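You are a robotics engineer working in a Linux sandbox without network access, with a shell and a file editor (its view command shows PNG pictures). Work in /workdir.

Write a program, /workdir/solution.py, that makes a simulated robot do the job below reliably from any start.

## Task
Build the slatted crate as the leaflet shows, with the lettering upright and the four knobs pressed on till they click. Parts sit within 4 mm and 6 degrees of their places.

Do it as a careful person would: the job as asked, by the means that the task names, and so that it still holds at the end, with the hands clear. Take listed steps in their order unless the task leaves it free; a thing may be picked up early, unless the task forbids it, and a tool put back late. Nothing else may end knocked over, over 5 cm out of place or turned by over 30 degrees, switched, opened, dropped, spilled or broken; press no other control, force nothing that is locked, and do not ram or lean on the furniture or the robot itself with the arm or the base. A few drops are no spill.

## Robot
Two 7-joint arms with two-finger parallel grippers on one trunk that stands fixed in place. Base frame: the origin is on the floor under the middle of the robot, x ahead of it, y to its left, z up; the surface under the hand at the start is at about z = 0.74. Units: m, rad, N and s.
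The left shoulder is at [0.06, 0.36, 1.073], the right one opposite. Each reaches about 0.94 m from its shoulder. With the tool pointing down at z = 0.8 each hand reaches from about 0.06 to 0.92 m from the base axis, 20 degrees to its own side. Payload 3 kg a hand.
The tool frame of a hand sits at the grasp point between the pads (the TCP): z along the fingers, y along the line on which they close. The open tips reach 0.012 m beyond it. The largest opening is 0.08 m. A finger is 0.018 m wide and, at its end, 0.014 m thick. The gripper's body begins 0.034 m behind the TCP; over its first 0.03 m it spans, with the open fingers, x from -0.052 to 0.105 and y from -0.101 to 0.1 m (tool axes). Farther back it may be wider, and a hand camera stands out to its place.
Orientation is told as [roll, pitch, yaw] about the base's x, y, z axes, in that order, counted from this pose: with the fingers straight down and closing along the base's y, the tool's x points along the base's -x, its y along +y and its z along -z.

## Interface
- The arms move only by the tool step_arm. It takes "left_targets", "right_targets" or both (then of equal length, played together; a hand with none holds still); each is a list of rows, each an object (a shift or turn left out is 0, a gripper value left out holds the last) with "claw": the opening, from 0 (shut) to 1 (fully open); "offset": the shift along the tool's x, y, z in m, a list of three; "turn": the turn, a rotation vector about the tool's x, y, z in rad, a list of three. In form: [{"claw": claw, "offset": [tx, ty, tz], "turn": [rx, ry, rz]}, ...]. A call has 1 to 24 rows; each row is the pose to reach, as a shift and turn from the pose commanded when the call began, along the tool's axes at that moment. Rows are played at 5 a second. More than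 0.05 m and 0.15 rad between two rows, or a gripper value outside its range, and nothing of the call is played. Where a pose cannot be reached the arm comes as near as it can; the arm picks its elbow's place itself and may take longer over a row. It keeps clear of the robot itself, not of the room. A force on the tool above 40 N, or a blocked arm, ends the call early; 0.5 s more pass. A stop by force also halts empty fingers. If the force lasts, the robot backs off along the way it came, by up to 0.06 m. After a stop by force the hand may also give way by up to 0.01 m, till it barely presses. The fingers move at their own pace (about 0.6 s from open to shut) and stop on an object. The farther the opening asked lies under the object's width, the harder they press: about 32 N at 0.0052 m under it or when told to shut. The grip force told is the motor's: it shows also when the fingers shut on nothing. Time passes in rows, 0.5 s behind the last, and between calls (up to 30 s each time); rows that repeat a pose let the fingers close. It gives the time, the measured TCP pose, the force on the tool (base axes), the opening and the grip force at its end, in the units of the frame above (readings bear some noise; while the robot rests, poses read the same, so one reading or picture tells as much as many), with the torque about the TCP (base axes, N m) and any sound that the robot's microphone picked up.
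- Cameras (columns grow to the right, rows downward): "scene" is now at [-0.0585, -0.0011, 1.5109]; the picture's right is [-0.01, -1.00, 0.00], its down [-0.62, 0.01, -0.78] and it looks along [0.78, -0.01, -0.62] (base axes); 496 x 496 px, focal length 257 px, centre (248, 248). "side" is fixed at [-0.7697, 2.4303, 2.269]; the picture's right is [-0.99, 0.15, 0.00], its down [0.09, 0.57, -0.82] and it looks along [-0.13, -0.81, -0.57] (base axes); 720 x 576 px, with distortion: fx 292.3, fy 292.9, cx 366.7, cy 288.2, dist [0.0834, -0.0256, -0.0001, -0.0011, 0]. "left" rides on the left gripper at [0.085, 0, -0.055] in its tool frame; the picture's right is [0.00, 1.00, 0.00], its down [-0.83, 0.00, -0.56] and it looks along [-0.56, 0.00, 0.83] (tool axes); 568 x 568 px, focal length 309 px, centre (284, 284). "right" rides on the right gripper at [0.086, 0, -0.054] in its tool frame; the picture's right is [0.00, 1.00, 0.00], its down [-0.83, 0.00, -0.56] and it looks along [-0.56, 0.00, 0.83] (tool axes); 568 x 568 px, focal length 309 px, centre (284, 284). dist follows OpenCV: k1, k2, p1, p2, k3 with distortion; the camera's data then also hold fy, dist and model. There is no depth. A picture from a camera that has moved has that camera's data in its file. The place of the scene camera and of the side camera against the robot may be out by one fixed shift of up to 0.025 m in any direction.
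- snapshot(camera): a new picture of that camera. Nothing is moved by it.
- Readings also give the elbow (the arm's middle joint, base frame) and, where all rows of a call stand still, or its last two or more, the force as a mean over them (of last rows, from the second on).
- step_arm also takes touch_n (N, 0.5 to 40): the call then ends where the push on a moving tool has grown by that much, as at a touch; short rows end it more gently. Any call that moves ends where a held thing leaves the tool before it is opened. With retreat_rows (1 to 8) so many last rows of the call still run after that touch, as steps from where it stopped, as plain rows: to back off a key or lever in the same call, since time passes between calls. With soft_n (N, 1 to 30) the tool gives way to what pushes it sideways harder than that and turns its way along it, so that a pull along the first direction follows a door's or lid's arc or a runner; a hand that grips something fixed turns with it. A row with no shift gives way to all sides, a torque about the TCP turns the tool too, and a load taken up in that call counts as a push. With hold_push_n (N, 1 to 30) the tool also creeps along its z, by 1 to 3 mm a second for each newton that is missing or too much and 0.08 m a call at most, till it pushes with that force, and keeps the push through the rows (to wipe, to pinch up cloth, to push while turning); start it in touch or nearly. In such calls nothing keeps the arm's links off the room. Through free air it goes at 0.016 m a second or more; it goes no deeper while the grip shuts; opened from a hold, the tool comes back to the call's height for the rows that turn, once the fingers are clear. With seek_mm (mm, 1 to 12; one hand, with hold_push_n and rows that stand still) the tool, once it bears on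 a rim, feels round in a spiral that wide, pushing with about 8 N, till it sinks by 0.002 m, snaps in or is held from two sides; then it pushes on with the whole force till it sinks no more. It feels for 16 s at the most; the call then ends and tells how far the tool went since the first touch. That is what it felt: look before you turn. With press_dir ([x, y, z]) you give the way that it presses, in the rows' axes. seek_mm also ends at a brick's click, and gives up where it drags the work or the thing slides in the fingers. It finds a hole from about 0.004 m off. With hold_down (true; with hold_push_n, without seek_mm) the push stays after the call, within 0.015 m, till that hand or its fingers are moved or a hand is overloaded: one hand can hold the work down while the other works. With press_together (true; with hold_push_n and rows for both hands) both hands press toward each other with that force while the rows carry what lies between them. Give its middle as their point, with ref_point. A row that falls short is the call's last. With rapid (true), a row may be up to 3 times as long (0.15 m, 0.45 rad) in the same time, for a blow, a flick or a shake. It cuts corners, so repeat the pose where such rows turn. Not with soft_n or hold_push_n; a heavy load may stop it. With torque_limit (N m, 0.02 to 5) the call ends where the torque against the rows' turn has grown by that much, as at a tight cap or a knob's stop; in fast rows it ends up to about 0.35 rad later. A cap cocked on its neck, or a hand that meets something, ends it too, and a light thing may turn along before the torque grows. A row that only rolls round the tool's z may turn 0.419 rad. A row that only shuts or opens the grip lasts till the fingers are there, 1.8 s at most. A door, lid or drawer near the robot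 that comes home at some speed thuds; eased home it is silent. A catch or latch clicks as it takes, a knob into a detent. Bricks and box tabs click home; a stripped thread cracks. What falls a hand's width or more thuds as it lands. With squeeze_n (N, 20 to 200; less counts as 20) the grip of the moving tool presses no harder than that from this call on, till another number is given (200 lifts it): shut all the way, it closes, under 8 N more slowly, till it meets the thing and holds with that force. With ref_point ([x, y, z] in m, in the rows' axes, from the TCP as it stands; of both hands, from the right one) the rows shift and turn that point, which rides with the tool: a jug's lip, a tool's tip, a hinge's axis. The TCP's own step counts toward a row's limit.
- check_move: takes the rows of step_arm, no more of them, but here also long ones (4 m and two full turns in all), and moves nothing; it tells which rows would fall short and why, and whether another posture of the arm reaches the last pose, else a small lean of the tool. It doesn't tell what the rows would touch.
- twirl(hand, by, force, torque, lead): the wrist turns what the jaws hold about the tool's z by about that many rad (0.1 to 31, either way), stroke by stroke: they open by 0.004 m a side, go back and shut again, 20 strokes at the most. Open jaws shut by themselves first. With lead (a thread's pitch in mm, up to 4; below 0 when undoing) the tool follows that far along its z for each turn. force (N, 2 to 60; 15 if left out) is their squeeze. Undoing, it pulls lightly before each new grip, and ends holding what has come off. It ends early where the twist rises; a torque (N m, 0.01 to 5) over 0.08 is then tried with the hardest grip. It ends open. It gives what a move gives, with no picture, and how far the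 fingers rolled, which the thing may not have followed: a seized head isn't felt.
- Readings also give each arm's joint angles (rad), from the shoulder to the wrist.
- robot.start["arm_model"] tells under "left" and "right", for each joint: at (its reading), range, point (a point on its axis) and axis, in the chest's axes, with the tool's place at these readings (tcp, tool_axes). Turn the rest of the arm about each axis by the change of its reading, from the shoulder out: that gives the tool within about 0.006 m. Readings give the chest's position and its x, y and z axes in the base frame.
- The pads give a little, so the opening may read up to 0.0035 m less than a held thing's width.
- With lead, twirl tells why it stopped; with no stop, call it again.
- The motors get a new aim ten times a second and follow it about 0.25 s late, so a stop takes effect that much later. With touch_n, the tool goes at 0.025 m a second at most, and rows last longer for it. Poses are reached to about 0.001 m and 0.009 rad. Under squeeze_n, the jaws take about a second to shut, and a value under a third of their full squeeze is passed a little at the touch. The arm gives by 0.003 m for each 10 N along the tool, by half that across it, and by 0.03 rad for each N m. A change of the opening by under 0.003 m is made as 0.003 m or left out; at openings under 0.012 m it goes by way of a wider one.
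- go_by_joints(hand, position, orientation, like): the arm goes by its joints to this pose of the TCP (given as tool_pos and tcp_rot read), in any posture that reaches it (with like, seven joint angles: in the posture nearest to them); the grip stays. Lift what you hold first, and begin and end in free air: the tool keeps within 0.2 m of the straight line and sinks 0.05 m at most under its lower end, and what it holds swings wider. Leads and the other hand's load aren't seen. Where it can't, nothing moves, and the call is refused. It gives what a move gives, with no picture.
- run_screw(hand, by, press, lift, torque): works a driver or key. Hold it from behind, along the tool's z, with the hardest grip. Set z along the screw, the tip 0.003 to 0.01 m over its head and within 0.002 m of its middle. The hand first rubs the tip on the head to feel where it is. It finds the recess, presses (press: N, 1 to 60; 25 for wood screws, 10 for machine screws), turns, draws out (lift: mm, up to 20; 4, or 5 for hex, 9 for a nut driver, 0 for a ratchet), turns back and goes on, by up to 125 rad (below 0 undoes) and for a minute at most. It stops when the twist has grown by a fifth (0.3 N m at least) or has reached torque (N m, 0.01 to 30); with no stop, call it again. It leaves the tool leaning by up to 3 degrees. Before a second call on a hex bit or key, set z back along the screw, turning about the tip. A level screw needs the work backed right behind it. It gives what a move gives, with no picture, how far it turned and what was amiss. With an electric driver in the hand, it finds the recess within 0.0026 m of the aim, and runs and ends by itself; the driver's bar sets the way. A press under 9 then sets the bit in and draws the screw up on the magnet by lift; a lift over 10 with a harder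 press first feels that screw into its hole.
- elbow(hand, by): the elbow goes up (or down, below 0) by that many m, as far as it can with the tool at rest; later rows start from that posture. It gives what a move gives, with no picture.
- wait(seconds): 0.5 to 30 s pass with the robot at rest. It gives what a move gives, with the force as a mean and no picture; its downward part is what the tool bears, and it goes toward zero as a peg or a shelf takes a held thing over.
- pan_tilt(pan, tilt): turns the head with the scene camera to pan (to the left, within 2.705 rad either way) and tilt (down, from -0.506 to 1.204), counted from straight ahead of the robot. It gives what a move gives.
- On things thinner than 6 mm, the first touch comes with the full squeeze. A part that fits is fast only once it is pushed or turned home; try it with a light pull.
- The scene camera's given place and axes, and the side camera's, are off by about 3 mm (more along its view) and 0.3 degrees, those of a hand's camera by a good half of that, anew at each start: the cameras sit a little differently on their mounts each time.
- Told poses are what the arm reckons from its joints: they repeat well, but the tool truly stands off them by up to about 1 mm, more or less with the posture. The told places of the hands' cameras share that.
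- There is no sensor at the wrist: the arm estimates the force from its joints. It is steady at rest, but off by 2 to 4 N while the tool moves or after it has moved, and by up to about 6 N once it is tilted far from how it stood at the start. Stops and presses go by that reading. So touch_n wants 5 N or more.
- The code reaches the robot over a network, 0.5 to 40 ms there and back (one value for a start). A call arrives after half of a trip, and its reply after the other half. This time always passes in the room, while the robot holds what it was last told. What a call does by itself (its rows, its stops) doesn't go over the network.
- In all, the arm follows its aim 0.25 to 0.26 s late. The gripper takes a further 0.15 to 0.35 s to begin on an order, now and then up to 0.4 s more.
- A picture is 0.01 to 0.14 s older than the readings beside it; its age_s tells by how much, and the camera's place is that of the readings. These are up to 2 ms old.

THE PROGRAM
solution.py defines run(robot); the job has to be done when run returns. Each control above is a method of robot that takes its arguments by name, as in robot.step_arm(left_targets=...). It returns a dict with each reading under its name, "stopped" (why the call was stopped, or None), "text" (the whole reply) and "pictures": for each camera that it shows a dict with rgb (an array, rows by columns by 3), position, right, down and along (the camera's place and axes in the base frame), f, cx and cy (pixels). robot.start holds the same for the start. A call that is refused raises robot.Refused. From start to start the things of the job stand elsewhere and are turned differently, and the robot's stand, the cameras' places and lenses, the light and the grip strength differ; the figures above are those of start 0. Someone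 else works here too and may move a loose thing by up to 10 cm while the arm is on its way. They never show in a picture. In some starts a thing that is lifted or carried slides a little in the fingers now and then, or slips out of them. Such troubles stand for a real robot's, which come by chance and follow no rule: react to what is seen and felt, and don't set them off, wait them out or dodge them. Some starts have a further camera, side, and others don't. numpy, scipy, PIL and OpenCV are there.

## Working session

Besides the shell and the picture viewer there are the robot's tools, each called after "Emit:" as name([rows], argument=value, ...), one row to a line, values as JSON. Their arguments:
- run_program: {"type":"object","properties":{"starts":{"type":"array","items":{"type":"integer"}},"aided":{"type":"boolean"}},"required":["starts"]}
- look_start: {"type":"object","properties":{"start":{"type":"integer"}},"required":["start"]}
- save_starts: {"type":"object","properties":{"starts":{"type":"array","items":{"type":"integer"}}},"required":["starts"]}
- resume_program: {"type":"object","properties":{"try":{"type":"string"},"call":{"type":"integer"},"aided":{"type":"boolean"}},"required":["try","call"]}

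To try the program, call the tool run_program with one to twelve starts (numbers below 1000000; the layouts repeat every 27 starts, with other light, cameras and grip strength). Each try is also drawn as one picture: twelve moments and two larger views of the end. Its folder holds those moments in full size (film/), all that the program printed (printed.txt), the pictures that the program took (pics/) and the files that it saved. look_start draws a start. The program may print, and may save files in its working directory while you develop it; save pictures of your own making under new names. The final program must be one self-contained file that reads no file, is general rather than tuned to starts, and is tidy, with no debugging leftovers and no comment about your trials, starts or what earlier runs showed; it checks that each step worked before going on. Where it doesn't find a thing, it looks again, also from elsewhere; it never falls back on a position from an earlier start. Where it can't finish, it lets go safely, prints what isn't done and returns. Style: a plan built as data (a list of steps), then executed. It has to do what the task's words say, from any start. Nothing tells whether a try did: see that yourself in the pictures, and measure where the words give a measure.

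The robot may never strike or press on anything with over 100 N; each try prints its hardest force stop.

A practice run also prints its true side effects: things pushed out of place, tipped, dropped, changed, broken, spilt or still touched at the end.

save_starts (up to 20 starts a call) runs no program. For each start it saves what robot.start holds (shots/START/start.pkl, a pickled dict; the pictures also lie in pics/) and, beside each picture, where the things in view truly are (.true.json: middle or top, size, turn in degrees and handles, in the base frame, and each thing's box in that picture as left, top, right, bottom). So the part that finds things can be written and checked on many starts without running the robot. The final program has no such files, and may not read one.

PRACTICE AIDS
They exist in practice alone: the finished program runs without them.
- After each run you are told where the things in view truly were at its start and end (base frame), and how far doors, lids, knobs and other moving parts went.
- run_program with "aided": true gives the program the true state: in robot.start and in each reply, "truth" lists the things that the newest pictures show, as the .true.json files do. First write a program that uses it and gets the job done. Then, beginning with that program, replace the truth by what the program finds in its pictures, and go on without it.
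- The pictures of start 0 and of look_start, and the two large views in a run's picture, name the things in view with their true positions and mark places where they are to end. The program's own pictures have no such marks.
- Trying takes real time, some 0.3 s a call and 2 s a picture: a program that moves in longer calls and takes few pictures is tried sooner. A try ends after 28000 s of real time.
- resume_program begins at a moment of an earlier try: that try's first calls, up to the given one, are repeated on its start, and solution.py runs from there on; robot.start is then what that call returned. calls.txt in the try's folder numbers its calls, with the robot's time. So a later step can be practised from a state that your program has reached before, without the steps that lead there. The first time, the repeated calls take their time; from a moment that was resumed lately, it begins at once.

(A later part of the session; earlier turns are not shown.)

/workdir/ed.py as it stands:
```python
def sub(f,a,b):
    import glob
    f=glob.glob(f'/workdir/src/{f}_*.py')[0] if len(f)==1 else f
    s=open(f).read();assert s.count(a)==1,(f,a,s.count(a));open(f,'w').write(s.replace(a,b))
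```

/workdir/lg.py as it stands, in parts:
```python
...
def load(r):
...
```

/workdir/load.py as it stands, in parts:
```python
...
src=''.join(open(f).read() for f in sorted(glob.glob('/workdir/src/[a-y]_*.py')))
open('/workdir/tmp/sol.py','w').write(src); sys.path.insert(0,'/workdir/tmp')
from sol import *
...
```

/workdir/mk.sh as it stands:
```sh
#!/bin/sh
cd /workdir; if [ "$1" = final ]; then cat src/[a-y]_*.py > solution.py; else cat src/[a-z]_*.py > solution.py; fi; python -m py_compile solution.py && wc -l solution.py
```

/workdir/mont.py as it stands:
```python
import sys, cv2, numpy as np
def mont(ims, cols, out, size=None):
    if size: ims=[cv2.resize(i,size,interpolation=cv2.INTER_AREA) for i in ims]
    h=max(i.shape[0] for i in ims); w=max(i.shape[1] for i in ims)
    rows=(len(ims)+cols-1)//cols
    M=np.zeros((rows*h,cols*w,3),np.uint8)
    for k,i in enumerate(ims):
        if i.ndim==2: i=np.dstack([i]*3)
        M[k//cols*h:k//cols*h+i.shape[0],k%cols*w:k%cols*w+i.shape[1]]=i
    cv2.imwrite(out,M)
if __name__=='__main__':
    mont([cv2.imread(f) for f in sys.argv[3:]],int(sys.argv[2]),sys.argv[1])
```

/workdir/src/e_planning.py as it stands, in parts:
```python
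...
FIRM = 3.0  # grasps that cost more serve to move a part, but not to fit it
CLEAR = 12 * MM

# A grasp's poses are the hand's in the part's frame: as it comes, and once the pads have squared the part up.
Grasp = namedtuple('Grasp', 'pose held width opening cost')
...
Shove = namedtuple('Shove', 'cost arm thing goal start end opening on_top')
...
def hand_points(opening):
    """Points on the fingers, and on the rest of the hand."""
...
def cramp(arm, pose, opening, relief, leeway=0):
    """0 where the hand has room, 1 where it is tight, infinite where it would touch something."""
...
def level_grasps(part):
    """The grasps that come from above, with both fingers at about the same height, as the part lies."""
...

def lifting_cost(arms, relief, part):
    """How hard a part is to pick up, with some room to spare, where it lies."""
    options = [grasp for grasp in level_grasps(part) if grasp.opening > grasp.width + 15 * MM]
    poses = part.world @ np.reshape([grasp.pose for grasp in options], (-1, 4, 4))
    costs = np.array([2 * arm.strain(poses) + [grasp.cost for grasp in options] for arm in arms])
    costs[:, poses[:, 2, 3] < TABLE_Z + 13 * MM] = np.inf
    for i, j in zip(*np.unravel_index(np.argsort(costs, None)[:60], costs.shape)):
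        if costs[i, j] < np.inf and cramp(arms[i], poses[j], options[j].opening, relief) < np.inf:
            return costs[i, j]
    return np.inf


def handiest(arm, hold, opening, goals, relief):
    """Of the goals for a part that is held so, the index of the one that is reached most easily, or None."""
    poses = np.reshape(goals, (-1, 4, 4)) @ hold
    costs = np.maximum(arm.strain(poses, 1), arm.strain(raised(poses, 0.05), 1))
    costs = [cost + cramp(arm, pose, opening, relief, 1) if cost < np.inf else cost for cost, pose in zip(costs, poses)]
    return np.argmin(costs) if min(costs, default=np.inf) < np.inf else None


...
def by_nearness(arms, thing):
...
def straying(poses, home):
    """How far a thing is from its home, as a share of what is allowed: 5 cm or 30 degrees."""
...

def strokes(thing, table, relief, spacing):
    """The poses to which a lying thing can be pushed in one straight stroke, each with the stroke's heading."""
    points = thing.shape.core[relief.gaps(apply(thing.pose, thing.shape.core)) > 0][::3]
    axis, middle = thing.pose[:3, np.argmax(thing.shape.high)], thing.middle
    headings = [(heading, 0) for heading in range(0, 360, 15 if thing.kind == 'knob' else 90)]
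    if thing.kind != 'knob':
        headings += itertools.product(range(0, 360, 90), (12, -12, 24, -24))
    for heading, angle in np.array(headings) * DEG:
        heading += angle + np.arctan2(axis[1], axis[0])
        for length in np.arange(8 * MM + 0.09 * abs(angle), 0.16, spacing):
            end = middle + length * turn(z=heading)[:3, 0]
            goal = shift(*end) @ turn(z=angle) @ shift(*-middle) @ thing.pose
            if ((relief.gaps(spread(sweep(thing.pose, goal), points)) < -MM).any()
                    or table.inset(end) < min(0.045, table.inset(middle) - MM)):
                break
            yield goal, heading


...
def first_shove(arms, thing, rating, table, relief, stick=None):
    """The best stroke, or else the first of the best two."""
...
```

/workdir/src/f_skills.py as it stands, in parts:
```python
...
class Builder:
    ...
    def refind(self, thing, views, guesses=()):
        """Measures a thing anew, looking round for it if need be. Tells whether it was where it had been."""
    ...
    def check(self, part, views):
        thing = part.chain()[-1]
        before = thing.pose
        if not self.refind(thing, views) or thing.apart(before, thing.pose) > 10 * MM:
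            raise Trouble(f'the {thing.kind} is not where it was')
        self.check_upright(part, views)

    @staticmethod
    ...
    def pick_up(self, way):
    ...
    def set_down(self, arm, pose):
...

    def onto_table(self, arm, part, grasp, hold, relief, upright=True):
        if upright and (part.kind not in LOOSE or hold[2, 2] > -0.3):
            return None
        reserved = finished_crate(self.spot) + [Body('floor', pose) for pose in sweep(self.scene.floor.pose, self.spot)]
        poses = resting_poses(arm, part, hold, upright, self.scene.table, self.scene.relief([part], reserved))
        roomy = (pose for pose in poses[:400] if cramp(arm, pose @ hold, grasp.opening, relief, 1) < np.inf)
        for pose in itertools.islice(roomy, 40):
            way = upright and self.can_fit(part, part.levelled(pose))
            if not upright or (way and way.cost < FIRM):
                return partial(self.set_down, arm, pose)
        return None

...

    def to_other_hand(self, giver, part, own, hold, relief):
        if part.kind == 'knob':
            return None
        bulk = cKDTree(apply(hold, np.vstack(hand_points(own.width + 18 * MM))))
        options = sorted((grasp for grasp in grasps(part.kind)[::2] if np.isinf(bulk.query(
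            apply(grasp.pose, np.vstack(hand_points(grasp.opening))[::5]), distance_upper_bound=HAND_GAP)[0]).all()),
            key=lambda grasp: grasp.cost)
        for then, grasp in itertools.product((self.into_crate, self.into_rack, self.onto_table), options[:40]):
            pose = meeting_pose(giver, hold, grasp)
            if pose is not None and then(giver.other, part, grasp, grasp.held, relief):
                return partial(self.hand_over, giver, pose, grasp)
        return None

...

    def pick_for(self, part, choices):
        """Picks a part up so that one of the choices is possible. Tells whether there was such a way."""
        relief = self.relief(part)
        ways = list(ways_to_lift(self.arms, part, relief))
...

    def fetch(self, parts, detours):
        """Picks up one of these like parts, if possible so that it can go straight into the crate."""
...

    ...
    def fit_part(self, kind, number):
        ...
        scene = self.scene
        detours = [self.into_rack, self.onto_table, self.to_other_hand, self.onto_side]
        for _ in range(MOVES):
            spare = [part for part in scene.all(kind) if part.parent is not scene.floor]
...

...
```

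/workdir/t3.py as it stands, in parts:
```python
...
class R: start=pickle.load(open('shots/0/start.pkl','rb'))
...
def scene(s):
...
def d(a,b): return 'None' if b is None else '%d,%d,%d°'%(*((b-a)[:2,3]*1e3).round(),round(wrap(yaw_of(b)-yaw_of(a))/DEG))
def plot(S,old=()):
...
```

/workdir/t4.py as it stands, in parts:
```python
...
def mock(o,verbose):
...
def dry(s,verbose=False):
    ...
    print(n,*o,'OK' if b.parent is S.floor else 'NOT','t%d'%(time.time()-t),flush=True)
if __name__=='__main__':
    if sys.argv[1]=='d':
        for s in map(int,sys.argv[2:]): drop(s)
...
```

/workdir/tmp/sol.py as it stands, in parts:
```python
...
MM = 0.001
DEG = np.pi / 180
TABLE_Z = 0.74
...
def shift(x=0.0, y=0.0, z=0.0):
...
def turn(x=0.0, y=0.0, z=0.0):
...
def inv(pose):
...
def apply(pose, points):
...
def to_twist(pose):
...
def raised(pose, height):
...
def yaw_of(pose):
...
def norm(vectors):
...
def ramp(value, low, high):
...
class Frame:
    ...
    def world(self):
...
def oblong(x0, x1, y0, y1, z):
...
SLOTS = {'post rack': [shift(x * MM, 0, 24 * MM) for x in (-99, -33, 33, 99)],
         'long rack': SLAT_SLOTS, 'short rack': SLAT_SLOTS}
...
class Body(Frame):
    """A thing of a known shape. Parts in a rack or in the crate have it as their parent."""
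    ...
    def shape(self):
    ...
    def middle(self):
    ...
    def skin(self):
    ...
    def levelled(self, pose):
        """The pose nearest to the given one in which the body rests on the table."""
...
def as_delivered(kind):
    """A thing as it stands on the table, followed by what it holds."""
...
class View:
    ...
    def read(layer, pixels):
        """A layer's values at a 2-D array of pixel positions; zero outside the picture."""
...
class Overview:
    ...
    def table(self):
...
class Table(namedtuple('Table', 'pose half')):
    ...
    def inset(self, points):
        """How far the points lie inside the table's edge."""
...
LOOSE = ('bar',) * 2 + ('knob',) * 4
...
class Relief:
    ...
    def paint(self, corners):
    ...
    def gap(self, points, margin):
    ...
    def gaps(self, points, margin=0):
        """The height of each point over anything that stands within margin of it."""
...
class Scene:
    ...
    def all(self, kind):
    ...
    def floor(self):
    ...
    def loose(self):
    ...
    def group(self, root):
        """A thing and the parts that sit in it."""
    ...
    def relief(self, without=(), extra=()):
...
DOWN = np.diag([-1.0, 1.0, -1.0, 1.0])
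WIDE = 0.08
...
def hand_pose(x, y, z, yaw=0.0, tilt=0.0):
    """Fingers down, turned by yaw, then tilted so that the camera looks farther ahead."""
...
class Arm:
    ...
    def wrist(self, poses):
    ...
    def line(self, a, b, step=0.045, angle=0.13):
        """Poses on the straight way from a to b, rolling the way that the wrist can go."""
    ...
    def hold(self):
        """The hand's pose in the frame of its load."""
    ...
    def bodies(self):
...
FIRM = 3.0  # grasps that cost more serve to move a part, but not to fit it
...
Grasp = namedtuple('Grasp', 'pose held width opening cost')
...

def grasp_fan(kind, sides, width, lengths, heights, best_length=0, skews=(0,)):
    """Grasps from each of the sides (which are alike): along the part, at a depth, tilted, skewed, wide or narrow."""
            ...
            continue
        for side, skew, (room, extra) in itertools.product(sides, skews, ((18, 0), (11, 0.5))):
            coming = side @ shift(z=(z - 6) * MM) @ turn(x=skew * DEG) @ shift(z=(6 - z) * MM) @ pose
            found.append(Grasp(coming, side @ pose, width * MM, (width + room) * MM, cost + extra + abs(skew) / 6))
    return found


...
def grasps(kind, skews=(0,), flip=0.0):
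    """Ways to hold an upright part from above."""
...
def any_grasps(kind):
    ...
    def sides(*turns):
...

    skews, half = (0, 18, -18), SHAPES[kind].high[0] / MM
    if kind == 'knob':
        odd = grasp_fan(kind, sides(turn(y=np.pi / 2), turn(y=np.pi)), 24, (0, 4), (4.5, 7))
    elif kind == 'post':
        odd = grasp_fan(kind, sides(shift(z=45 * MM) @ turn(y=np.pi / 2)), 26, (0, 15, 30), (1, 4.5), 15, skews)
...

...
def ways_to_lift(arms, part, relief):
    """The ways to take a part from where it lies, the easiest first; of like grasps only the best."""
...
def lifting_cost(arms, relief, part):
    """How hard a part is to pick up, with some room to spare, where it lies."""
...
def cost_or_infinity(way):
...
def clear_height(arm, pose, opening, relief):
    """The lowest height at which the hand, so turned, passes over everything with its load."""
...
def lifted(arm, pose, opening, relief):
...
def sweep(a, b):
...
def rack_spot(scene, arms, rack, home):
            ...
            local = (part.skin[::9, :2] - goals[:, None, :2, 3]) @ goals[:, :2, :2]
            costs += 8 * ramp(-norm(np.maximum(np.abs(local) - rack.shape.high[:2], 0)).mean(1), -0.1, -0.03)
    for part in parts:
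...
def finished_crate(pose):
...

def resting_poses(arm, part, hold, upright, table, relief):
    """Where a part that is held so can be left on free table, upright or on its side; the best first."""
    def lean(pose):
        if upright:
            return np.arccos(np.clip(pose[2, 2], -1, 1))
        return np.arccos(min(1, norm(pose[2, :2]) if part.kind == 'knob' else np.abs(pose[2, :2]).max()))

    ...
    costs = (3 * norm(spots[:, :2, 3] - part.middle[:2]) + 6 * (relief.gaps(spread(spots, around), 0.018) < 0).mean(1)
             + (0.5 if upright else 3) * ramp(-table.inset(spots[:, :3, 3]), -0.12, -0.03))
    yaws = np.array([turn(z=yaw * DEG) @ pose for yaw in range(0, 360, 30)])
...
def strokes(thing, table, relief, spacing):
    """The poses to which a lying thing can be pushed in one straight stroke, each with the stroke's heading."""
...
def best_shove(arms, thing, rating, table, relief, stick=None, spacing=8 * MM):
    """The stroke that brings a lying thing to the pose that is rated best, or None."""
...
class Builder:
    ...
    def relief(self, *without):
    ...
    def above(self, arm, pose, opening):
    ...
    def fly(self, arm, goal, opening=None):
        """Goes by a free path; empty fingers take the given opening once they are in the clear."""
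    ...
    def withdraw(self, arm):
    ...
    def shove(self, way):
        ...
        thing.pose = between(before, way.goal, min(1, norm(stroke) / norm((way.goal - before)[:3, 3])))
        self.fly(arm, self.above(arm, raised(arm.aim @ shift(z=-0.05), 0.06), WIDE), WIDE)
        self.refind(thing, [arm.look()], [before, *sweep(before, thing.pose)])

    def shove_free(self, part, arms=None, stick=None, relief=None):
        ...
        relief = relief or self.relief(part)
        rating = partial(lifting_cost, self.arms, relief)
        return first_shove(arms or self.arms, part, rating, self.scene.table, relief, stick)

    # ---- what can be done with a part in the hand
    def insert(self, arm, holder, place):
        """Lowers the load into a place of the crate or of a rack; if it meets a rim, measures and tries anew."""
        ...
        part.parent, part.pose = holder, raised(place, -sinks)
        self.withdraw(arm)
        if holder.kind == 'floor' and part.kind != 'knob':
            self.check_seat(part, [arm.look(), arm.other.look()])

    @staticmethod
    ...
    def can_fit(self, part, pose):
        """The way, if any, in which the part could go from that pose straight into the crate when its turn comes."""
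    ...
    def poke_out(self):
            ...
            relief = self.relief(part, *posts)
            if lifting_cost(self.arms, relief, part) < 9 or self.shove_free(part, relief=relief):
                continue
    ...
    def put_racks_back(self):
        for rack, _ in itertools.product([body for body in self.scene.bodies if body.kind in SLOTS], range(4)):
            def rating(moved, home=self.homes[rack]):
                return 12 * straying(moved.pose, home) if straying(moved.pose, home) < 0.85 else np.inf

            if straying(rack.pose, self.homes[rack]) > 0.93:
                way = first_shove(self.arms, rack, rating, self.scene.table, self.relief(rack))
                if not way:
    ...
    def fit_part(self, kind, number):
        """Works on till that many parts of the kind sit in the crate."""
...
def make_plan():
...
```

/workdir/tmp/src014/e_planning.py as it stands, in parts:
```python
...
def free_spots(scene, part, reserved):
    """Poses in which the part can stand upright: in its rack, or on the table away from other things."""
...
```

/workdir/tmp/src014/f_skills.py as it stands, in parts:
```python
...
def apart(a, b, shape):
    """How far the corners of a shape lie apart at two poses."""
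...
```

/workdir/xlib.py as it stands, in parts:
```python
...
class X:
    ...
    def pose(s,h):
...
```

View /workdir/tmp/a.png

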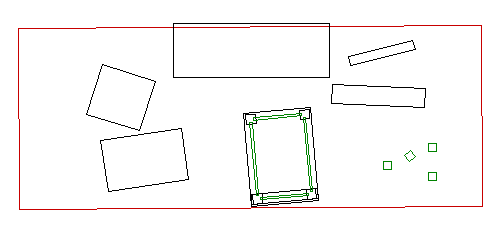

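```bash
cd /workdir && python - <<'E'
from ed import sub
sub('e',"skews, half = (0, 18, -18),","skews, half = (0, 9, -9, 18, -18),")
sub('e',"costs += 8 * ramp(-norm(np.maximum(np.abs(local) - rack.shape.high[:2], 0)).mean(1), -0.1, -0.03)","costs += 14 * ramp(-norm(np.maximum(np.abs(local) - rack.shape.high[:2], 0)).mean(1), -0.17, -0.03)")
sub('/workdir/t4.py','''if __name__=='__main__':
    if''','''def far(n):
    rng=np.random.default_rng(n);S=scene(n%27);kind='bar' if n%3 else 'knob';S.bodies=[b for b in S.bodies if b not in S.loose()];rel=S.relief()
    while True:
        b=as_delivered(kind)[0];b.pose=shift(rng.uniform(.85,.96),rng.uniform(-.55,-.1))@b.pose@turn(z=np.pi/2+rng.normal(0,.35))
        if rel.gap(b.skin,.025)>-MM and S.table.inset(b.skin).min()>.015 and S.table.inset(b.middle)>.04: break
    S.bodies.append(b);o=[kind[0],'%d,%d,%d°'%(*b.middle[:2]*1e3,yaw_of(b.pose)/DEG)];M,B=mock(o,False);B.scene=S;B.homes={b:b.pose for b in S.bodies};t=time.time()
    try:
        for st in make_plan()[1:8]: getattr(B,st.action.__name__)(*st.arguments)
        B.fit_part(kind,1);B.put_racks_back()
    except Trouble as e: o.append('FAIL %s'%e);pickle.dump(S,open(f'tmp/far{n}.pkl','wb'))
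    print(n,*[x for x in o if x[:2]!='[f'],'t%d'%(time.time()-t),flush=True)
if __name__=='__main__':
    if sys.argv[1]=='f':
        for s in map(int,sys.argv[2:]): far(s)
    elif''')
E
cat > par.sh <<'E'
# par.sh MODE N... : t4.py on two cores
cd /workdir; export OMP_NUM_THREADS=1 OPENBLAS_NUM_THREADS=1; m=$1; shift; python load.py; echo "$@" | tr ' ' '\n' | KEEP=1 xargs -P2 -I{} python t4.py $m {} 2>&1 | sort -n -s
E
sed -i "s|^open('/workdir/tmp/sol.py','w').write(src);|import os; os.environ.get('KEEP') or open('/workdir/tmp/sol.py','w').write(src);|" load.py
python - <<'E'
from ed import sub
sub('/workdir/t4.py',"    elif sys.argv[1]=='d':","    elif sys.argv[1]=='l': dry(int(sys.argv[2]))\n    elif sys.argv[1]=='d':")
E
sh par.sh l 25 24 19; sh par.sh f $(seq 0 23)
```

```text
19 >k [f -90,-130,0°] [s -60,40,-15°] [s -32,24,-16°] FAIL fit bar 2: no bar is within reach | 209 t28
24 [p -16,8,-8°] [f -30,-50,8°] [s -8,24,-8°] sgs:l1.2/2.9 draw(b -8,1,0°) draw(b -95,16,0°) fork(b -79,13,0°) | 290 t35
25 [p -40,0,0°] [f -40,-30,15°] [s -40,0,-8°] draw(b -62,-15,0°) fork(b -31,-8,0°) | 280 t16
0 k 920,-428,102° k:r2.5/3.7 t3
1 b 941,-365,97° [p -24,8,0°] draw(b -5,40,0°) draw(b -95,-12,0°) fork(b -79,-10,0°) t20
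2 b 922,-296,83° [p -40,20,-15°] draw(b -80,9,0°) fork(b -56,6,0°) t12
3 k 859,-443,98° t3
4 b 904,-327,89° [p -80,0,-15°] [p -40,0,-24°] fork(b -80,0,0°) t8
5 b 898,-458,82° fork(b -79,11,0°) t8
6 k 909,-395,38° k:r1.6/2.5 t3
7 b 874,-414,70° b:r3.8/6.8 >b t10
8 b 898,-382,109° [p -40,0,-8°] draw(b -38,-13,0°) b:r1.6/3.0 t12
9 k 935,-227,80° [p -40,-20,15°] FAIL no knob is within reach t18
10 b 955,-456,74° [p -32,24,-24°] poke(b -116,32,0°) t7
11 b 918,-383,88° [p -40,20,-15°] fork(b -96,3,0°) t10
12 k 869,-392,65° t3
13 b 929,-301,82° [p -40,0,0°] draw(b -87,11,0°) fork(b -48,17,-12°) t10
14 b 945,-478,76° [p -32,24,-24°] poke(b -117,28,0°) t8
15 k 929,-394,61° k:r2.5/4.5 t3
16 b 912,-356,110° [p -80,0,0°] [p -40,0,-8°] draw(b -52,-20,0°) fork(b -46,3,-24°) t9
17 b 890,-453,90° [p -24,24,-16°] fork(b -73,15,-12°) t11
18 k 893,-227,103° [p -80,-40,15°] [p -32,-24,16°] push(k 8,-2,0°) k:r1.6/5.3 t4
19 b 856,-410,60° t3
20 b 907,-365,80° [p -40,20,-15°] fork(b -79,14,0°) t9
21 k 859,-266,73° t3
22 b 921,-343,57° b:r6.4/9.1 >b t9
23 b 926,-261,88° [p -40,20,-15°] draw(b -88,2,0°) fork(b -64,1,0°) t12
```

```bash
cd /workdir && python - <<'E'
from t4 import *
B=dry(19);S=B.scene;b=[p for p in S.loose() if p.kind=='bar'][0];np.set_printoptions(precision=3);print(b.middle,yaw_of(b.pose)/DEG)
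rel=B.relief(b)
for w in ways_to_lift(B.arms,b,rel): print(w.cost,w.grasp.cost,to_twist(w.grasp.pose@DOWN), len(resting_poses(w.arm,b,w.grasp.held,True,S.table,rel)))
for g,h in strokes(b,S.table,rel,.032):
    print(d(b.pose,g),'%.1f'%lifting_cost(B.arms,rel,Body('bar',g)),end=' | ')
mont([plot(S),plot(pickle.load(open('tmp/far9.pkl','rb')))],2,'tmp/a.png')
E
```

```text
19 >k [f -90,-130,0°] [s -60,40,-15°] [s -32,24,-16°] FAIL fit bar 2: no bar is within reach | 209 t30
[ 0.892 -0.23   0.746] 113.70782856371281
-3,7,0° inf | -7,-3,0° inf | 3,-7,0° inf | 16,-37,0° inf | 29,-66,0° inf | 42,-95,0° inf | 7,3,0° inf | 37,16,0° inf | -5,26,-12° inf | -26,-5,-12° inf | -46,0,-24° inf | 16,-22,12° inf | 34,-48,12° inf | 5,-26,-12° inf | 12,-58,-12° inf | 18,-89,-12° inf | 25,-120,-12° inf | 31,-152,-12° inf | 34,-31,24° inf | 0,-46,-24° inf | 0,-78,-24° inf | -1,-110,-24° inf | -1,-142,-24° inf | 22,16,12° inf | 48,34,12° inf | 26,5,-12° inf | 31,34,24° inf | 46,0,-24° inf | 
```

View /workdir/tmp/a.png

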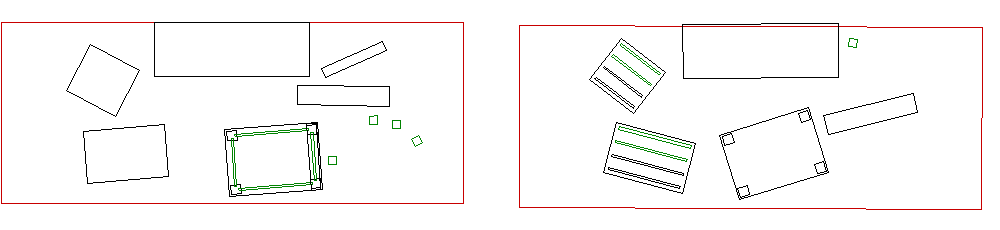

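```bash
cd /workdir && python - <<'E'
from ed import sub
sub('e',"range(0, 360, 30), (0, -22, -42)):\n        forked","range(0, 360, 30), (0, -30, -55) if stick else (0, -15, -28, -42)):\n        forked")
sub('e','''    """The best stroke, or else the first of the best two."""
''','''    """The best stroke, or else the first of the best two, or else one that brings the thing nearer."""
''')
sub('e','''    return (best_shove(arms, thing, rating, table, relief, stick)
            or best_shove(arms, thing, by_another, table, relief, stick, 32 * MM))
''','''    def by_distance(moved):
        gain = (thing.middle - moved.middle)[0]
        return 200 * (0.16 - gain) if gain > 0.012 and moved.middle[0] > table.pose[0, 3] and not stick else np.inf

    tries = ((rating, 8 * MM), (by_another, 32 * MM), (by_distance, 8 * MM))[:2 if thing.kind in SLOTS else 3]
    return next(filter(None, (best_shove(arms, thing, how, table, relief, stick, step) for how, step in tries)), None)
''')
E
sh par.sh l 19 13 20; sh par.sh f 9 $(seq 24 44)
```

```text
13 >b [p -24,-32,16°] [f -70,-20,23°] poke(k -35,20,0°) FAIL push far parts into the open: the right hand has no free way | 74 t21
19 >k [f -90,-130,0°] [s -60,40,-15°] [s -32,24,-16°] draw(b -15,-6,0°) fork(b -26,-5,-12°) FAIL fit bar 2: no bar is within reach | 227 t47
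20 >k [p -24,0,0°] [f -80,-40,8°] poke(k -62,36,0°) poke(k 20,-35,0°) [s -24,0,0°] b:r1.7/2.8 | 289 t48
9 k 935,-227,80° [p -40,-20,15°] FAIL no knob is within reach t35
24 k 886,-367,66° t3
25 b 909,-281,79° [p -80,0,0°] [p -40,0,8°] fork(b -71,13,0°) t9
26 b 904,-444,113° b:r5.4/7.6 >b t9
27 k 926,-408,109° k:r2.5/4.2 t3
28 b 952,-313,97° [p -32,0,0°] poke(b -127,-16,0°) FAIL the right hand has no free way t7
29 b 893,-378,101° [p -32,24,-24°] fork(b -67,1,-12°) t12
30 k 875,-356,70° t3
31 b 927,-455,98° [p -24,8,-8°] draw(b -79,-12,0°) fork(b -75,4,-12°) t13
32 b 867,-292,89° [p -80,0,0°] [p -40,0,0°] fork(b -48,0,0°) t12
33 k 898,-294,101° t3
34 b 921,-332,85° [p -40,20,-15°] draw(b -80,6,0°) fork(b -56,4,0°) t14
35 b 887,-343,113° [p -40,0,-24°] fork(b -62,1,-24°) t12
36 k 869,-370,84° t3
37 b 927,-406,100° [p -100,0,-15°] [p -40,0,-24°] push(b 7,-39,0°) draw(b -87,-16,0°) draw(b -55,-10,0°) b:r3.8/6.8 >b b:r2.2/2.8 t24
38 b 903,-437,105° [p -40,20,-15°] draw(b -46,-13,0°) b:r1.7/4.2 t14
39 k 905,-307,93° k:r1.6/4.0 t3
40 b 902,-397,71° [p -80,0,-15°] [p -40,0,-24°] fork(b -68,23,0°) t12
41 b 934,-479,93° [p -32,24,-24°] FAIL no bar is within reach t63
42 k 935,-352,105° k:r2.5/5.5 t3
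43 b 880,-424,73° [p -80,40,-15°] [p -40,0,-24°] fork(b -54,15,0°) t12
44 b 863,-433,96° b:r2.4/5.3 t8
```

```bash
cd /workdir && python - <<'E'
from ed import sub
f='/workdir/src/e_planning.py';s=open(f).read()
s=s[:s.index('def strokes')]+'''# ---------------------------------------------------------------- pushing things over the table

class Shover:
    """Plans straight strokes for a lying thing: from behind, with the fingers or a stick, or by its top."""

    def __init__(self, arms, thing, table, relief, stick=None):
        self.arms, self.thing, self.table, self.relief, self.stick = arms, thing, table, relief, stick
        self.points = thing.shape.core[relief.gaps(apply(thing.pose, thing.shape.core)) > 0][::3]
        self.inset = min(0.045, table.inset(thing.middle) - MM)
        self.hands = []
        for yaw, tilt, opening in itertools.product(range(0, 360, 30), (0, -30, -55) if stick else (0, -15, -28, -42),
                                                    [stick.width] if stick else (0, FORKED)):
            hand = hand_pose(0, 0, 0, yaw * DEG, tilt * DEG)
            tips = apply(hand, stick.points if stick else hand_points(opening)[0])
            low = tips[tips[:, 2] < tips[:, 2].min() + np.ptp(thing.skin[:, 2])]
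            hand = shift(-low[:, 0].max(), -low[:, 1].mean(), 2.5 * MM - low[:, 2].min()) @ hand
            self.hands.append((yaw % 180, tilt, opening, hand))

    def goals(self, pose, heading, angle):
        """The poses that the thing can take on the way in that heading, turned by the angle."""
        middle = apply(pose, self.thing.shape.middle)
        for length in np.arange(1, 21) * 8 * MM:
            share = min(1, length / (0.09 * abs(angle) + MM))
            end = middle + length * turn(z=heading)[:3, 0]
            goal = shift(*end) @ turn(z=angle * share) @ shift(*-middle) @ pose
            if (self.relief.gaps(apply(goal, self.points)) < -MM).any() or self.table.inset(end) < self.inset:
                return
            if share == 1:
                yield length, goal

    def techniques(self, pose, heading, angle, lengths, goal):
        """Costs for each length, opening, whether on top, the hand's first pose, and how far it goes."""
        thing = Body(self.thing.kind, pose)
        frame = shift(*thing.middle[:2], thing.skin[:, 2].min()) @ turn(z=heading)
        before, after = (apply(inv(frame) @ at, thing.shape.skin) for at in (pose, goal))
        ridge = before[norm(before[:, :2]) < 12 * MM, 2].max()
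        slips = np.minimum(lengths, 0.6 * np.ptp(before[:, 0]))
        for yaw, tilt, opening, hand in self.hands:
            forked = opening == FORKED
            if (yaw == 0 and np.ptp(after[:, 1]) > 0.12 if forked
                    else not angle and (yaw == 90 or (yaw == 0 and thing.kind != 'knob'))):
                behind = before[np.abs(before[:, 1]) < opening / 2 + 20 * MM, 0].min() - 4 * MM
                yield (20 * lengths + abs(tilt) / 40 + (3 if forked else 5), opening, False,
                       frame @ shift(behind) @ hand, lengths - lengths[0] + after[:, 0].min() - behind)
            if not (angle or opening or thing.kind in (*SLOTS, 'knob')):
                tip = apply(hand, [9 * MM * np.sign(tilt), 0, 12 * MM])
                for back in (0.3, 0):
                    start = frame @ shift(*[-back * np.ptp(before[:, 0]), 0, ridge + 1.5 * MM] - tip) @ hand
                    yield (20 * lengths + abs(tilt) / 40 + 6 - 3 * back + 3 * lengths / slips, 0, True,
                           start, slips * (1.4 + 2 * back))

    def strokes(self, pose):
        """For each goal of a stroke from that pose, the ways to make it that are in reach, the cheapest first."""
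        axis = pose[:3, np.argmax(self.thing.shape.high)]
        moves = (itertools.product(range(0, 360, 15), [0]) if self.thing.kind == 'knob'
                 else itertools.product(range(0, 360, 90), (0, 12, -12, 24, -24)))
        for heading, angle in np.array(list(moves)) * DEG:
            heading += angle + np.arctan2(axis[1], axis[0])
            goals = dict(self.goals(pose, heading, angle))
            ways = {length: [] for length in goals}
            techniques = self.techniques(pose, heading, angle, np.array([*goals]), goals[min(goals)]) if goals else []
            for (costs, opening, on_top, start, travel), arm in itertools.product(techniques, self.arms):
                poses = np.tile(start, (len(goals) + 1, 1, 1))
                poses[1:, :3, 3] += np.outer(travel, turn(z=heading)[:3, 0])
                strain = arm.strain(np.array([poses, raised(poses, 0.05)])).max(0)
                for (length, goal), cost, end in zip(goals.items(), costs + strain[0] + strain[1:], poses[1:]):
                    if cost < np.inf:
                        ways[length].append(Shove(cost, arm, self.thing, goal, start, end, opening, on_top))
            yield from (sorted(options, key=cost_or_infinity) for options in ways.values() if options)

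    def has_room(self, way):
        return all(cramp(way.arm, pose, way.opening, self.relief) < np.inf
                   and not (self.stick and self.relief.gap(apply(pose, self.stick.points), 1.5 * MM) < MM)
                   for pose in (way.start, way.end, (way.start + way.end) / 2))

    def first_stroke(self, rating, patience=120):
        """The first of the strokes that bring the thing most cheaply to a pose with a good rating, or None."""
        def cell(pose, size):
            return (*np.round(pose[:2, 3] / size), round(yaw_of(pose @ inv(self.thing.pose)) / (6 * DEG)))

        def go_on(pose, spent, first):
            left.add(cell(pose, 24 * MM))
            for options in self.strokes(pose):
                heapq.heappush(queue, (spent + options[0].cost, next(order), spent, first, options))

        queue, order, left, rated = [], itertools.count(), set(), set()
        best, least = None, np.inf
        go_on(self.thing.pose, 0, None)
        while queue and queue[0][0] < least:
            _, _, spent, first, options = heapq.heappop(queue)
            goal = options[0].goal
            way = None if cell(goal, 6 * MM) in rated else next(filter(self.has_room, options[:30]), None)
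            if way:
                rated.add(cell(goal, 6 * MM))
                total = spent + way.cost + rating(goal)
                if total < least:
                    best, least = first or way, total
                if cell(goal, 24 * MM) not in left and len(left) < (8 if best else patience):
                    go_on(goal, spent + way.cost, first or way)
        return best
'''
s=s[:s.index('def lifting_cost')]+'''def lifting_cost(arms, part, relief):
    """A rating of the poses that a lying part can be slid to: how hard it is to pick up there, with room to spare."""
    options = [grasp for grasp in level_grasps(part) if grasp.opening > grasp.width + 15 * MM
               and apply(part.world, grasp.pose[:3, 3])[2] > TABLE_Z + 13 * MM]
    holds, own = np.reshape([grasp.pose for grasp in options], (-1, 4, 4)), [grasp.cost for grasp in options]

    def rating(pose):
        costs = np.array([2 * arm.strain(pose @ holds) + own for arm in arms])
        for i, j in zip(*np.unravel_index(np.argsort(costs, None)[:60], costs.shape)):
            if costs[i, j] < np.inf and cramp(arms[i], pose @ holds[j], options[j].opening, relief) < np.inf:
                return costs[i, j]
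        return np.inf

    return rating


'''+s[s.index('def handiest'):]
open(f,'w').write(s)
sub('e',"CLEAR = 12 * MM\n","CLEAR = 12 * MM\nFORKED = 0.07  # the opening for pushing with both fingers\n")
sub('f','''        rating = partial(lifting_cost, self.arms, relief)
        return first_shove(arms or self.arms, part, rating, self.scene.table, relief, stick)
''','''        shover = Shover(arms or by_nearness(self.arms, part)[:1], part, self.scene.table, relief, stick)
        return shover.first_stroke(lifting_cost(self.arms, part, relief))
''')
sub('f',"lifting_cost(self.arms, relief, part) < 9","lifting_cost(self.arms, part, relief)(part.pose) < 9")
sub('f','''            def rating(moved, home=self.homes[rack]):
                return 12 * straying(moved.pose, home) if straying(moved.pose, home) < 0.85 else np.inf
''','''            def rating(pose, home=self.homes[rack]):
                return 12 * straying(pose, home) if straying(pose, home) < 0.85 else np.inf
''')
sub('f',"first_shove(self.arms, rack, rating, self.scene.table, self.relief(rack))","Shover(self.arms, rack, self.scene.table, self.relief(rack)).first_stroke(rating)")
sub('f','''        self.fly(arm, self.above(arm, raised(arm.aim @ shift(z=-0.05), 0.06), WIDE), WIDE)
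''','''        self.withdraw(arm)
        with suppress(OutOfReach):
            self.fly(arm, self.above(arm, raised(arm.aim @ shift(z=-0.04), 0.04), WIDE), WIDE)
''')
E
sh par.sh l 19 13 20 24 25 18 23; sh par.sh f 9 28 41 37 10 14 1
```

```text
13 >b [p -24,-32,16°] [f -70,-20,23°] poke(k -125,72,0°) FAIL push far parts into the open: the right hand has no free way | 74 t7
18 [p -60,80,-45°] [f -60,-50,-8°] [p -32,24,-24°] [s -40,0,24°] sgs:l1.2/2.6 fork(b -47,-7,0°) | 276 t17
19 >k [f -90,-130,0°] [s -60,40,-15°] [s -32,24,-16°] fork(b 40,0,-24°) draw(b -16,0,0°) draw(b -1,-120,0°) fork(b -80,0,0°) k:r1.6/2.6 | 307 t86
20 >k [p -24,0,0°] [f -80,-40,8°] poke(k 21,-12,0°) poke(k 14,-54,0°) [s -24,0,0°] b:r1.7/2.8 k:r2.5/6.7 | 300 t19
23 b:r5.7/5.8 >b >k [f -70,-120,7°] [s -60,60,60°] fork(sr 20,-35,-24°) fork(sr 40,4,-24°) | 294 t19
24 [p -16,8,-8°] [f -30,-50,8°] [s -8,24,-8°] sgs:l1.2/2.9 draw(b -39,7,0°) draw(b -24,4,0°) fork(b -71,12,0°) | 290 t28
25 [p -40,0,0°] [f -40,-30,15°] [s -40,0,-8°] draw(b -16,-4,0°) fork(b -56,-2,-12°) | 280 t20
1 b 941,-365,97° [p -24,8,0°] draw(b -48,-6,0°) draw(b -24,-3,0°) fork(b -72,6,-12°) t19
9 k 935,-227,80° [p -40,-20,15°] FAIL no knob is within reach t5
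10 b 955,-456,74° [p -32,24,-24°] poke(b -116,32,0°) t5
14 b 945,-478,76° [p -32,24,-24°] poke(b -117,28,0°) t5
28 b 952,-313,97° [p -32,0,0°] poke(b -127,-16,0°) FAIL the right hand has no free way t4
37 b 927,-406,100° [p -100,0,-15°] [p -40,0,-24°] draw(b -31,-6,0°) fork(b -24,1,-12°) push(b -2,-64,0°) fork(b -48,1,0°) t47
41 b 934,-479,93° [p -32,24,-24°] draw(b -64,-3,0°) draw(b -40,-2,0°) fork(b -63,10,-12°) t32
```

```bash
cd /workdir && cat > tmp/q.py <<'E'
import sys; sys.path.insert(0,'/workdir')
import t4,sol as solution
from t4 import *
r0=solution.route
def route(arm,goal,opening,relief):
    try: return r0(arm,goal,opening,relief)
    except OutOfReach:
        np.set_printoptions(precision=3,suppress=True)
        for p in (arm.aim,goal):
            q=lifted(arm,p,opening,relief)
            print(arm.name,p[:3,3],p[:3,2],p[:3,0],arm.strain(p,1),q[2,3],arm.strain(q,1),norm(arm.shoulder-arm.wrist(q)))
        L=np.array(arm.line(lifted(arm,arm.aim,opening,relief),lifted(arm,goal,opening,relief)));print(arm.strain(L,1).round(1),np.round([clear_height(arm,p,opening,relief) for p in L],2))
        raise
solution.route=route
dry(int(sys.argv[1])) if len(sys.argv)==2 else far(int(sys.argv[1]))
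E
python tmp/q.py 13; python tmp/q.py 28 f
```

```text
right [ 0.804 -0.439  0.875] [-0.  0. -1.] [-0.945 -0.328  0.   ] 0.0 0.8799999985694886 0.0 0.6601197275872591
right [ 0.92  -0.291  1.992] [ 0.409  0.71  -0.574] [0.286 0.497 0.819] inf 1.9919345123225733 inf 1.2129871939848846
[0.  0.  0.  0.  0.4 2.1 inf inf inf inf inf inf inf inf inf inf inf inf inf inf inf inf inf inf inf inf inf] [0.88 0.88 0.88 0.88 0.88 0.86 0.86 0.85 0.85 0.85 0.85 0.85 0.85 0.85 0.85 0.85 0.84 0.84 0.84 0.84 0.84 0.83 0.84 0.84 0.84 0.84 1.98]
13 >b [p -24,-32,16°] [f -70,-20,23°] poke(k -125,72,0°) FAIL push far parts into the open: the right hand has no free way | 74 t7
right [ 0.764 -0.264  0.875] [ 0. -0. -1.] [-0.001 -1.     0.   ] 0.0025262434905492354 0.8799999985694886 0.0025262434905492354 0.6227904830639733
right [ 0.93  -0.316  1.93 ] [ 0.496  0.063 -0.866] [0.859 0.108 0.5  ] inf 1.9299307806183468 inf 1.2093687334326715
[0.  0.  0.  0.  0.  0.1 1.7 inf inf inf inf inf inf inf inf inf inf inf inf inf inf inf inf inf] [0.88 0.88 0.88 0.88 0.88 0.86 0.86 0.86 0.86 0.86 0.86 0.86 0.85 0.85 0.85 0.85 0.86 0.86 0.86 0.86 0.86 0.86 0.86 1.91]
28 b 952,-313,97° [p -32,0,0°] poke(b -127,-16,0°) FAIL the right hand has no free way t4
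```

```bash
cd /workdir && python - <<'E'
from ed import sub
sub('c','''            back, side = table.half + (0.02, 0.19)
            self.paint(apply(table.pose, oblong(-1, back, -side, side, 0)))
''','''            back, side = table.half + (0.005, 0.18)
            self.paint(apply(table.pose, oblong(-1, back, -side, side, 0)))
        self.walls, self.heights = self.heights, np.full(self.SIZE, TABLE_Z, np.float32)
''')
sub('c','''            self.widened[size] = cv2.dilate(self.heights, cv2.getStructuringElement(cv2.MORPH_ELLIPSE, (size, size)))
''','''            disc = cv2.getStructuringElement(cv2.MORPH_ELLIPSE, (size, size))
            self.widened[size] = np.maximum(cv2.dilate(self.heights, disc), self.walls)
''')
sub('e','''                for back in (0.3, 0):''','''                for back in (0.3, 0, -0.2):''')
E
sh par.sh l 13 20; sh par.sh f 28 10; python t4.py d 3 19
```

```text
13 >b [p -24,-32,16°] [f -70,-20,23°] poke(k 4,-15,0°) poke(k 0,-48,0°) [s -40,0,24°] k:r3.9/6.7 >k | 312 t16
20 >k [p -24,0,0°] [f -80,-40,8°] poke(k 21,-12,0°) poke(k 14,-54,0°) [s -24,0,0°] b:r1.7/2.8 k:r3.9/7.0 >k | 310 t21
10 b 955,-456,74° [p -32,24,-24°] poke(b -116,32,0°) t5
28 b 952,-313,97° [p -32,0,0°] poke(b -127,-16,0°) t4
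3 k L0.69 [ 1.  0. -0.] None push(k 0,8,0°) k:r0.5/0.6 >k90° k:r0.5/0.5 >k90° k:r0.5/0.5 >k90° k:r0.5/0.5 >k90° k:r0.5/0.5 >k90° k:r0.5/0.5 FAIL the knob is not in its place yet NOT t3
19 k L0.74 [ 1.  -0.  -0.1] None FAIL no knob is within reach NOT t0
```

```bash
cd /workdir && python - <<'E'
from t4 import *
ims=[]
for n in (3,19):
    S,L=pickle.load(open(f'tmp/found{n}.pkl','rb'));b=S.bodies[-1];o=[];M,B=mock(o,True);B.scene=S;B.spot=S.floor.pose;rel=B.relief(b);print(b.middle*1e3,b.world[:3,2],[x.kind for x in S.group(S.floor)]);ims.append(plot(S))
    for w in ways_to_lift(B.arms,b,rel):
        h=w.grasp.held
        if h[2,2]<-.3:
            P=resting_poses(w.arm,b,h,True,S.table,rel);R=[p for p in P[:400] if cramp(w.arm,p@h,w.grasp.opening,rel,1)<np.inf]
            print(w.arm.name,'%.1f %.2f'%(w.cost,h[2,2]),h[:3,3]*1e3,len(P),len(R),R and cost_or_infinity(B.can_fit(b,b.levelled(R[0]))),len(P) and [round(rel.gap(apply(P[0]@h,q),0)*1e3,1) for q in hand_points(w.grasp.opening)])
mont(ims,2,'tmp/a.png')
E
```

```text
[ 686.42 -328.68  751.84] [ 0.55 -0.83 -0.04] ['floor', 'post', 'post']
[650.06 -96.24 752.29] [ 0.    1.   -0.06] ['floor', 'post', 'post']
```

```bash
cd /workdir && python - <<'E'
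from t4 import *
for n in (3,):
    S,L=pickle.load(open(f'tmp/found{n}.pkl','rb'));b=S.bodies[-1];o=[];M,B=mock(o,True);B.scene=S;B.spot=S.floor.pose;rel=B.relief(b);b.pose=shift(0,-.1)@b.pose
    for w in ways_to_lift(B.arms,b,rel):
        h=w.grasp.held
        if h[2,2]<-.3:
            P=resting_poses(w.arm,b,h,True,S.table,rel);R=[p for p in P[:400] if cramp(w.arm,p@h,w.grasp.opening,rel,1)<np.inf]
            print(w.arm.name,'%.1f %.2f'%(w.cost,h[2,2]),h[:3,3]*1e3,len(P),len(R),R and cost_or_infinity(B.can_fit(b,b.levelled(R[0]))),len(P) and [round(rel.gap(apply(P[0]@h,q),0)*1e3,1) for q in hand_points(w.grasp.opening)])
E
```

```text
right 1.3 -0.44 [4.5 0.  4. ] 0 0 [] 0
right 1.7 -0.31 [4.5 0.  4. ] 0 0 [] 0
right 1.7 -0.31 [4.5 0.  4. ] 0 0 [] 0
right 1.7 -0.44 [7. 0. 4.] 0 0 [] 0
right 1.7 -0.44 [7. 0. 4.] 616 171 0.0 [np.float64(4.4), np.float64(-75.9)]
right 2.1 -0.31 [7. 0. 4.] 0 0 [] 0
right 2.1 -0.31 [7. 0. 4.] 0 0 [] 0
right 2.3 -0.57 [4.5 0.  0. ] 0 0 [] 0
right 2.3 -0.57 [4.5 0.  4. ] 0 0 [] 0
right 2.3 -0.57 [ 4.5 -0.  -4. ] 0 0 [] 0
right 2.3 -0.44 [4.5 0.  0. ] 0 0 [] 0
right 2.3 -0.44 [4.5 0.  0. ] 611 164 0.0 [np.float64(-0.1), np.float64(-77.5)]
right 2.3 -0.44 [ 4.5 -0.  -4. ] 0 0 [] 0
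right 2.3 -0.44 [ 4.5  0.  -4. ] 608 0 [] [np.float64(-4.0), np.float64(-81.4)]
right 2.3 -0.44 [4.5 0.  4. ] 611 173 0.0 [np.float64(3.7), np.float64(-80.9)]
right 2.7 -0.57 [7. 0. 0.] 0 0 [] 0
right 2.7 -0.57 [7. 0. 4.] 0 0 [] 0
right 2.7 -0.57 [ 7. -0. -4.] 0 0 [] 0
right 2.7 -0.44 [7. 0. 0.] 0 0 [] 0
right 2.7 -0.44 [7. 0. 0.] 613 160 0.0 [np.float64(0.6), np.float64(-79.8)]
right 2.7 -0.44 [ 7. -0. -4.] 0 0 [] 0
right 2.7 -0.44 [ 7.  0. -4.] 610 0 [] [np.float64(-3.3), np.float64(-83.6)]
right 3.7 -0.71 [4.5 0.  0. ] 755 284 0.0 [np.float64(0.0), np.float64(5.1)]
right 3.7 -0.71 [4.5 0.  4. ] 756 291 0.0 [np.float64(3.8), np.float64(8.9)]
right 3.7 -0.71 [ 4.5 -0.  -4. ] 749 0 [] [np.float64(-3.8), np.float64(1.3)]
right 4.1 -0.71 [7. 0. 0.] 764 291 0.0 [np.float64(0.7), np.float64(5.8)]
right 4.1 -0.71 [7. 0. 4.] 768 295 0.0 [np.float64(4.6), np.float64(9.6)]
right 4.1 -0.71 [ 7. -0. -4.] 758 0 [] [np.float64(-3.1), np.float64(2.0)]
```

View /workdir/tmp/a.png

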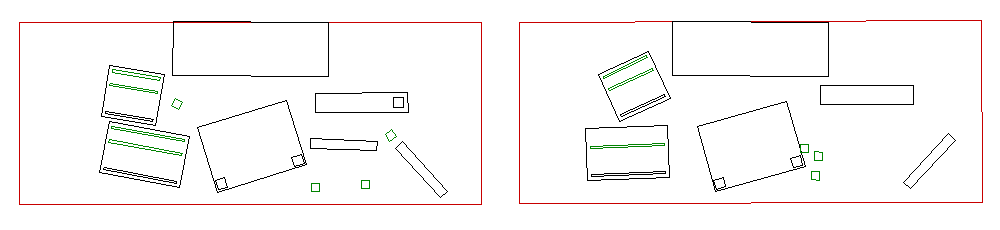

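```bash
cd /workdir && python - <<'E'
from ed import sub
sub('e',"-low[:, 1].mean(), 2.5","-low[low[:, 2] < low[:, 2].min() + 10 * MM, 1].mean(), 2.5")
sub('e','''        odd = grasp_fan(kind, sides(turn(y=np.pi / 2), turn(y=np.pi)), 24, (0, 4), (4.5, 7))
''','''        odd = (grasp_fan(kind, sides(turn(y=np.pi / 2)), 24, (0, 4), (4.5, 7), twists=(0, 18, -18))
               + grasp_fan(kind, sides(turn(x=np.pi / 2)), 20.6, [0], (4.5, 7), twists=(0, 18, -18))
               + grasps(kind, flip=np.pi))
''')
sub('e',"best_length=0, skews=(0,)):","best_length=0, skews=(0,), twists=(0,)):")
sub('e','''        for side, skew, (room, extra) in itertools.product(sides, skews, ((18, 0), (11, 0.5))):
            coming = side @ shift(z=(z - 6) * MM) @ turn(x=skew * DEG) @ shift(z=(6 - z) * MM) @ pose
            found.append(Grasp(coming, side @ pose, width * MM, (width + room) * MM, cost + extra + abs(skew) / 6))
''','''        for side, skew, twist, room in itertools.product(sides, skews, twists, (18, 11)):
            coming = side @ shift(z=(z - 6) * MM) @ turn(skew * DEG, 0, twist * DEG) @ shift(z=(6 - z) * MM) @ pose
            extra = (18 - room) / 14 + (abs(skew) + abs(twist)) / 6
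            found.append(Grasp(coming, side @ pose, width * MM, (width + room) * MM, cost + extra))
''')
sub('e','''def resting_poses(arm, part, hold, upright, table, relief):
    """Where a part that is held so can be left on free table, upright or on its side; the best first."""
    def lean(pose):
        if upright:
            return np.arccos(np.clip(pose[2, 2], -1, 1))
''','''def resting_poses(arm, part, hold, attitude, table, relief):
    """Where a part that is held so can be left on free table in that attitude; the best first."""
    def lean(pose):
        if attitude != ON_SIDE:
            return np.arccos(np.clip(attitude * pose[2, 2], -1, 1))
''')
sub('e',"(0.5 if upright else 3)","(0.5 if attitude == UPRIGHT else 3)")
sub('e',"CLEAR = 12 * MM\n","CLEAR = 12 * MM\nUPRIGHT, ON_SIDE, ON_HEAD = 1, 0, -1\n")
f='/workdir/src/f_skills.py';s=open(f).read()
s=s[:s.index('    def onto_table(')]+'''    def free_spots(self, attitude, arm, part, grasp, hold, relief):
        reserved = finished_crate(self.spot) + [Body('floor', pose) for pose in sweep(self.scene.floor.pose, self.spot)]
        poses = resting_poses(arm, part, hold, attitude, self.scene.table, self.scene.relief([part], reserved))
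        roomy = (pose for pose in poses[:400] if cramp(arm, pose @ hold, grasp.opening, relief, 1) < np.inf)
        return list(itertools.islice(roomy, 40))

    def onto_table(self, arm, part, grasp, hold, relief):
        if part.kind in LOOSE and hold[2, 2] < -0.3:
            for pose in self.free_spots(UPRIGHT, arm, part, grasp, hold, relief):
                if cost_or_infinity(self.can_fit(part, part.levelled(pose))) < FIRM:
                    return partial(self.set_down, arm, pose)
        return None

    def onto_side(self, arm, *how):
        spots = self.free_spots(ON_SIDE, arm, *how)
        return partial(self.lay_aside, arm, spots) if spots else None

    def onto_head(self, arm, part, *how):
        spots = part.kind in LOOSE and self.free_spots(ON_HEAD, arm, part, *how)
        return partial(self.lay_aside, arm, spots) if spots else None

    def lay_aside(self, arm, spots):
        """Sets the load down at the first of the spots from which it can be got farther."""
        def promising(pose):
            part = Body(arm.load.kind, arm.load.levelled(pose))
            choices = [self.onto_side] if pose[2, 2] < -0.7 else [self.onto_table, self.to_other_hand]
            return self.way_for(part, choices)

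        self.set_down(arm, next(filter(promising, spots[::2]), spots[0]))

'''+s[s.index('    def to_other_hand('):]
s=s[:s.index('    def pick_for(')]+'''    def way_for(self, part, choices):
        """A way to pick a part up so that the first possible one of the choices can follow, or None."""
        relief = self.relief(part)
        ways = list(ways_to_lift(self.arms, part, relief))
        return next((way for choice, way in itertools.product(choices, ways)
                     if choice(way.arm, part, way.grasp, way.grasp.held, relief)), None)

    def pick_for(self, part, choices):
        """Picks a part up for one of the choices. Tells whether there was a way."""
        way = self.way_for(part, choices)
        if way:
            self.pick_up(way)
        return bool(way)

'''+s[s.index('    def fetch('):]
open(f,'w').write(s)
sub('f',"self.to_other_hand, self.onto_side]\n","self.to_other_hand, self.onto_side, self.onto_head]\n")
sub('f','''        if not self.refind(thing, views) or thing.apart(before, thing.pose) > 10 * MM:
''','''        if not self.refind(thing, views) or thing.apart(before, thing.pose) > 10 * MM:
            if thing.kind in SLOTS:
                self.homes[thing] = thing.pose @ inv(before) @ self.homes[thing]
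''')
E
sh mk.sh; (sh par.sh d $(seq 0 35) > tmp/drops.txt 2>&1 &) 
```

```text
2242 solution.py
```

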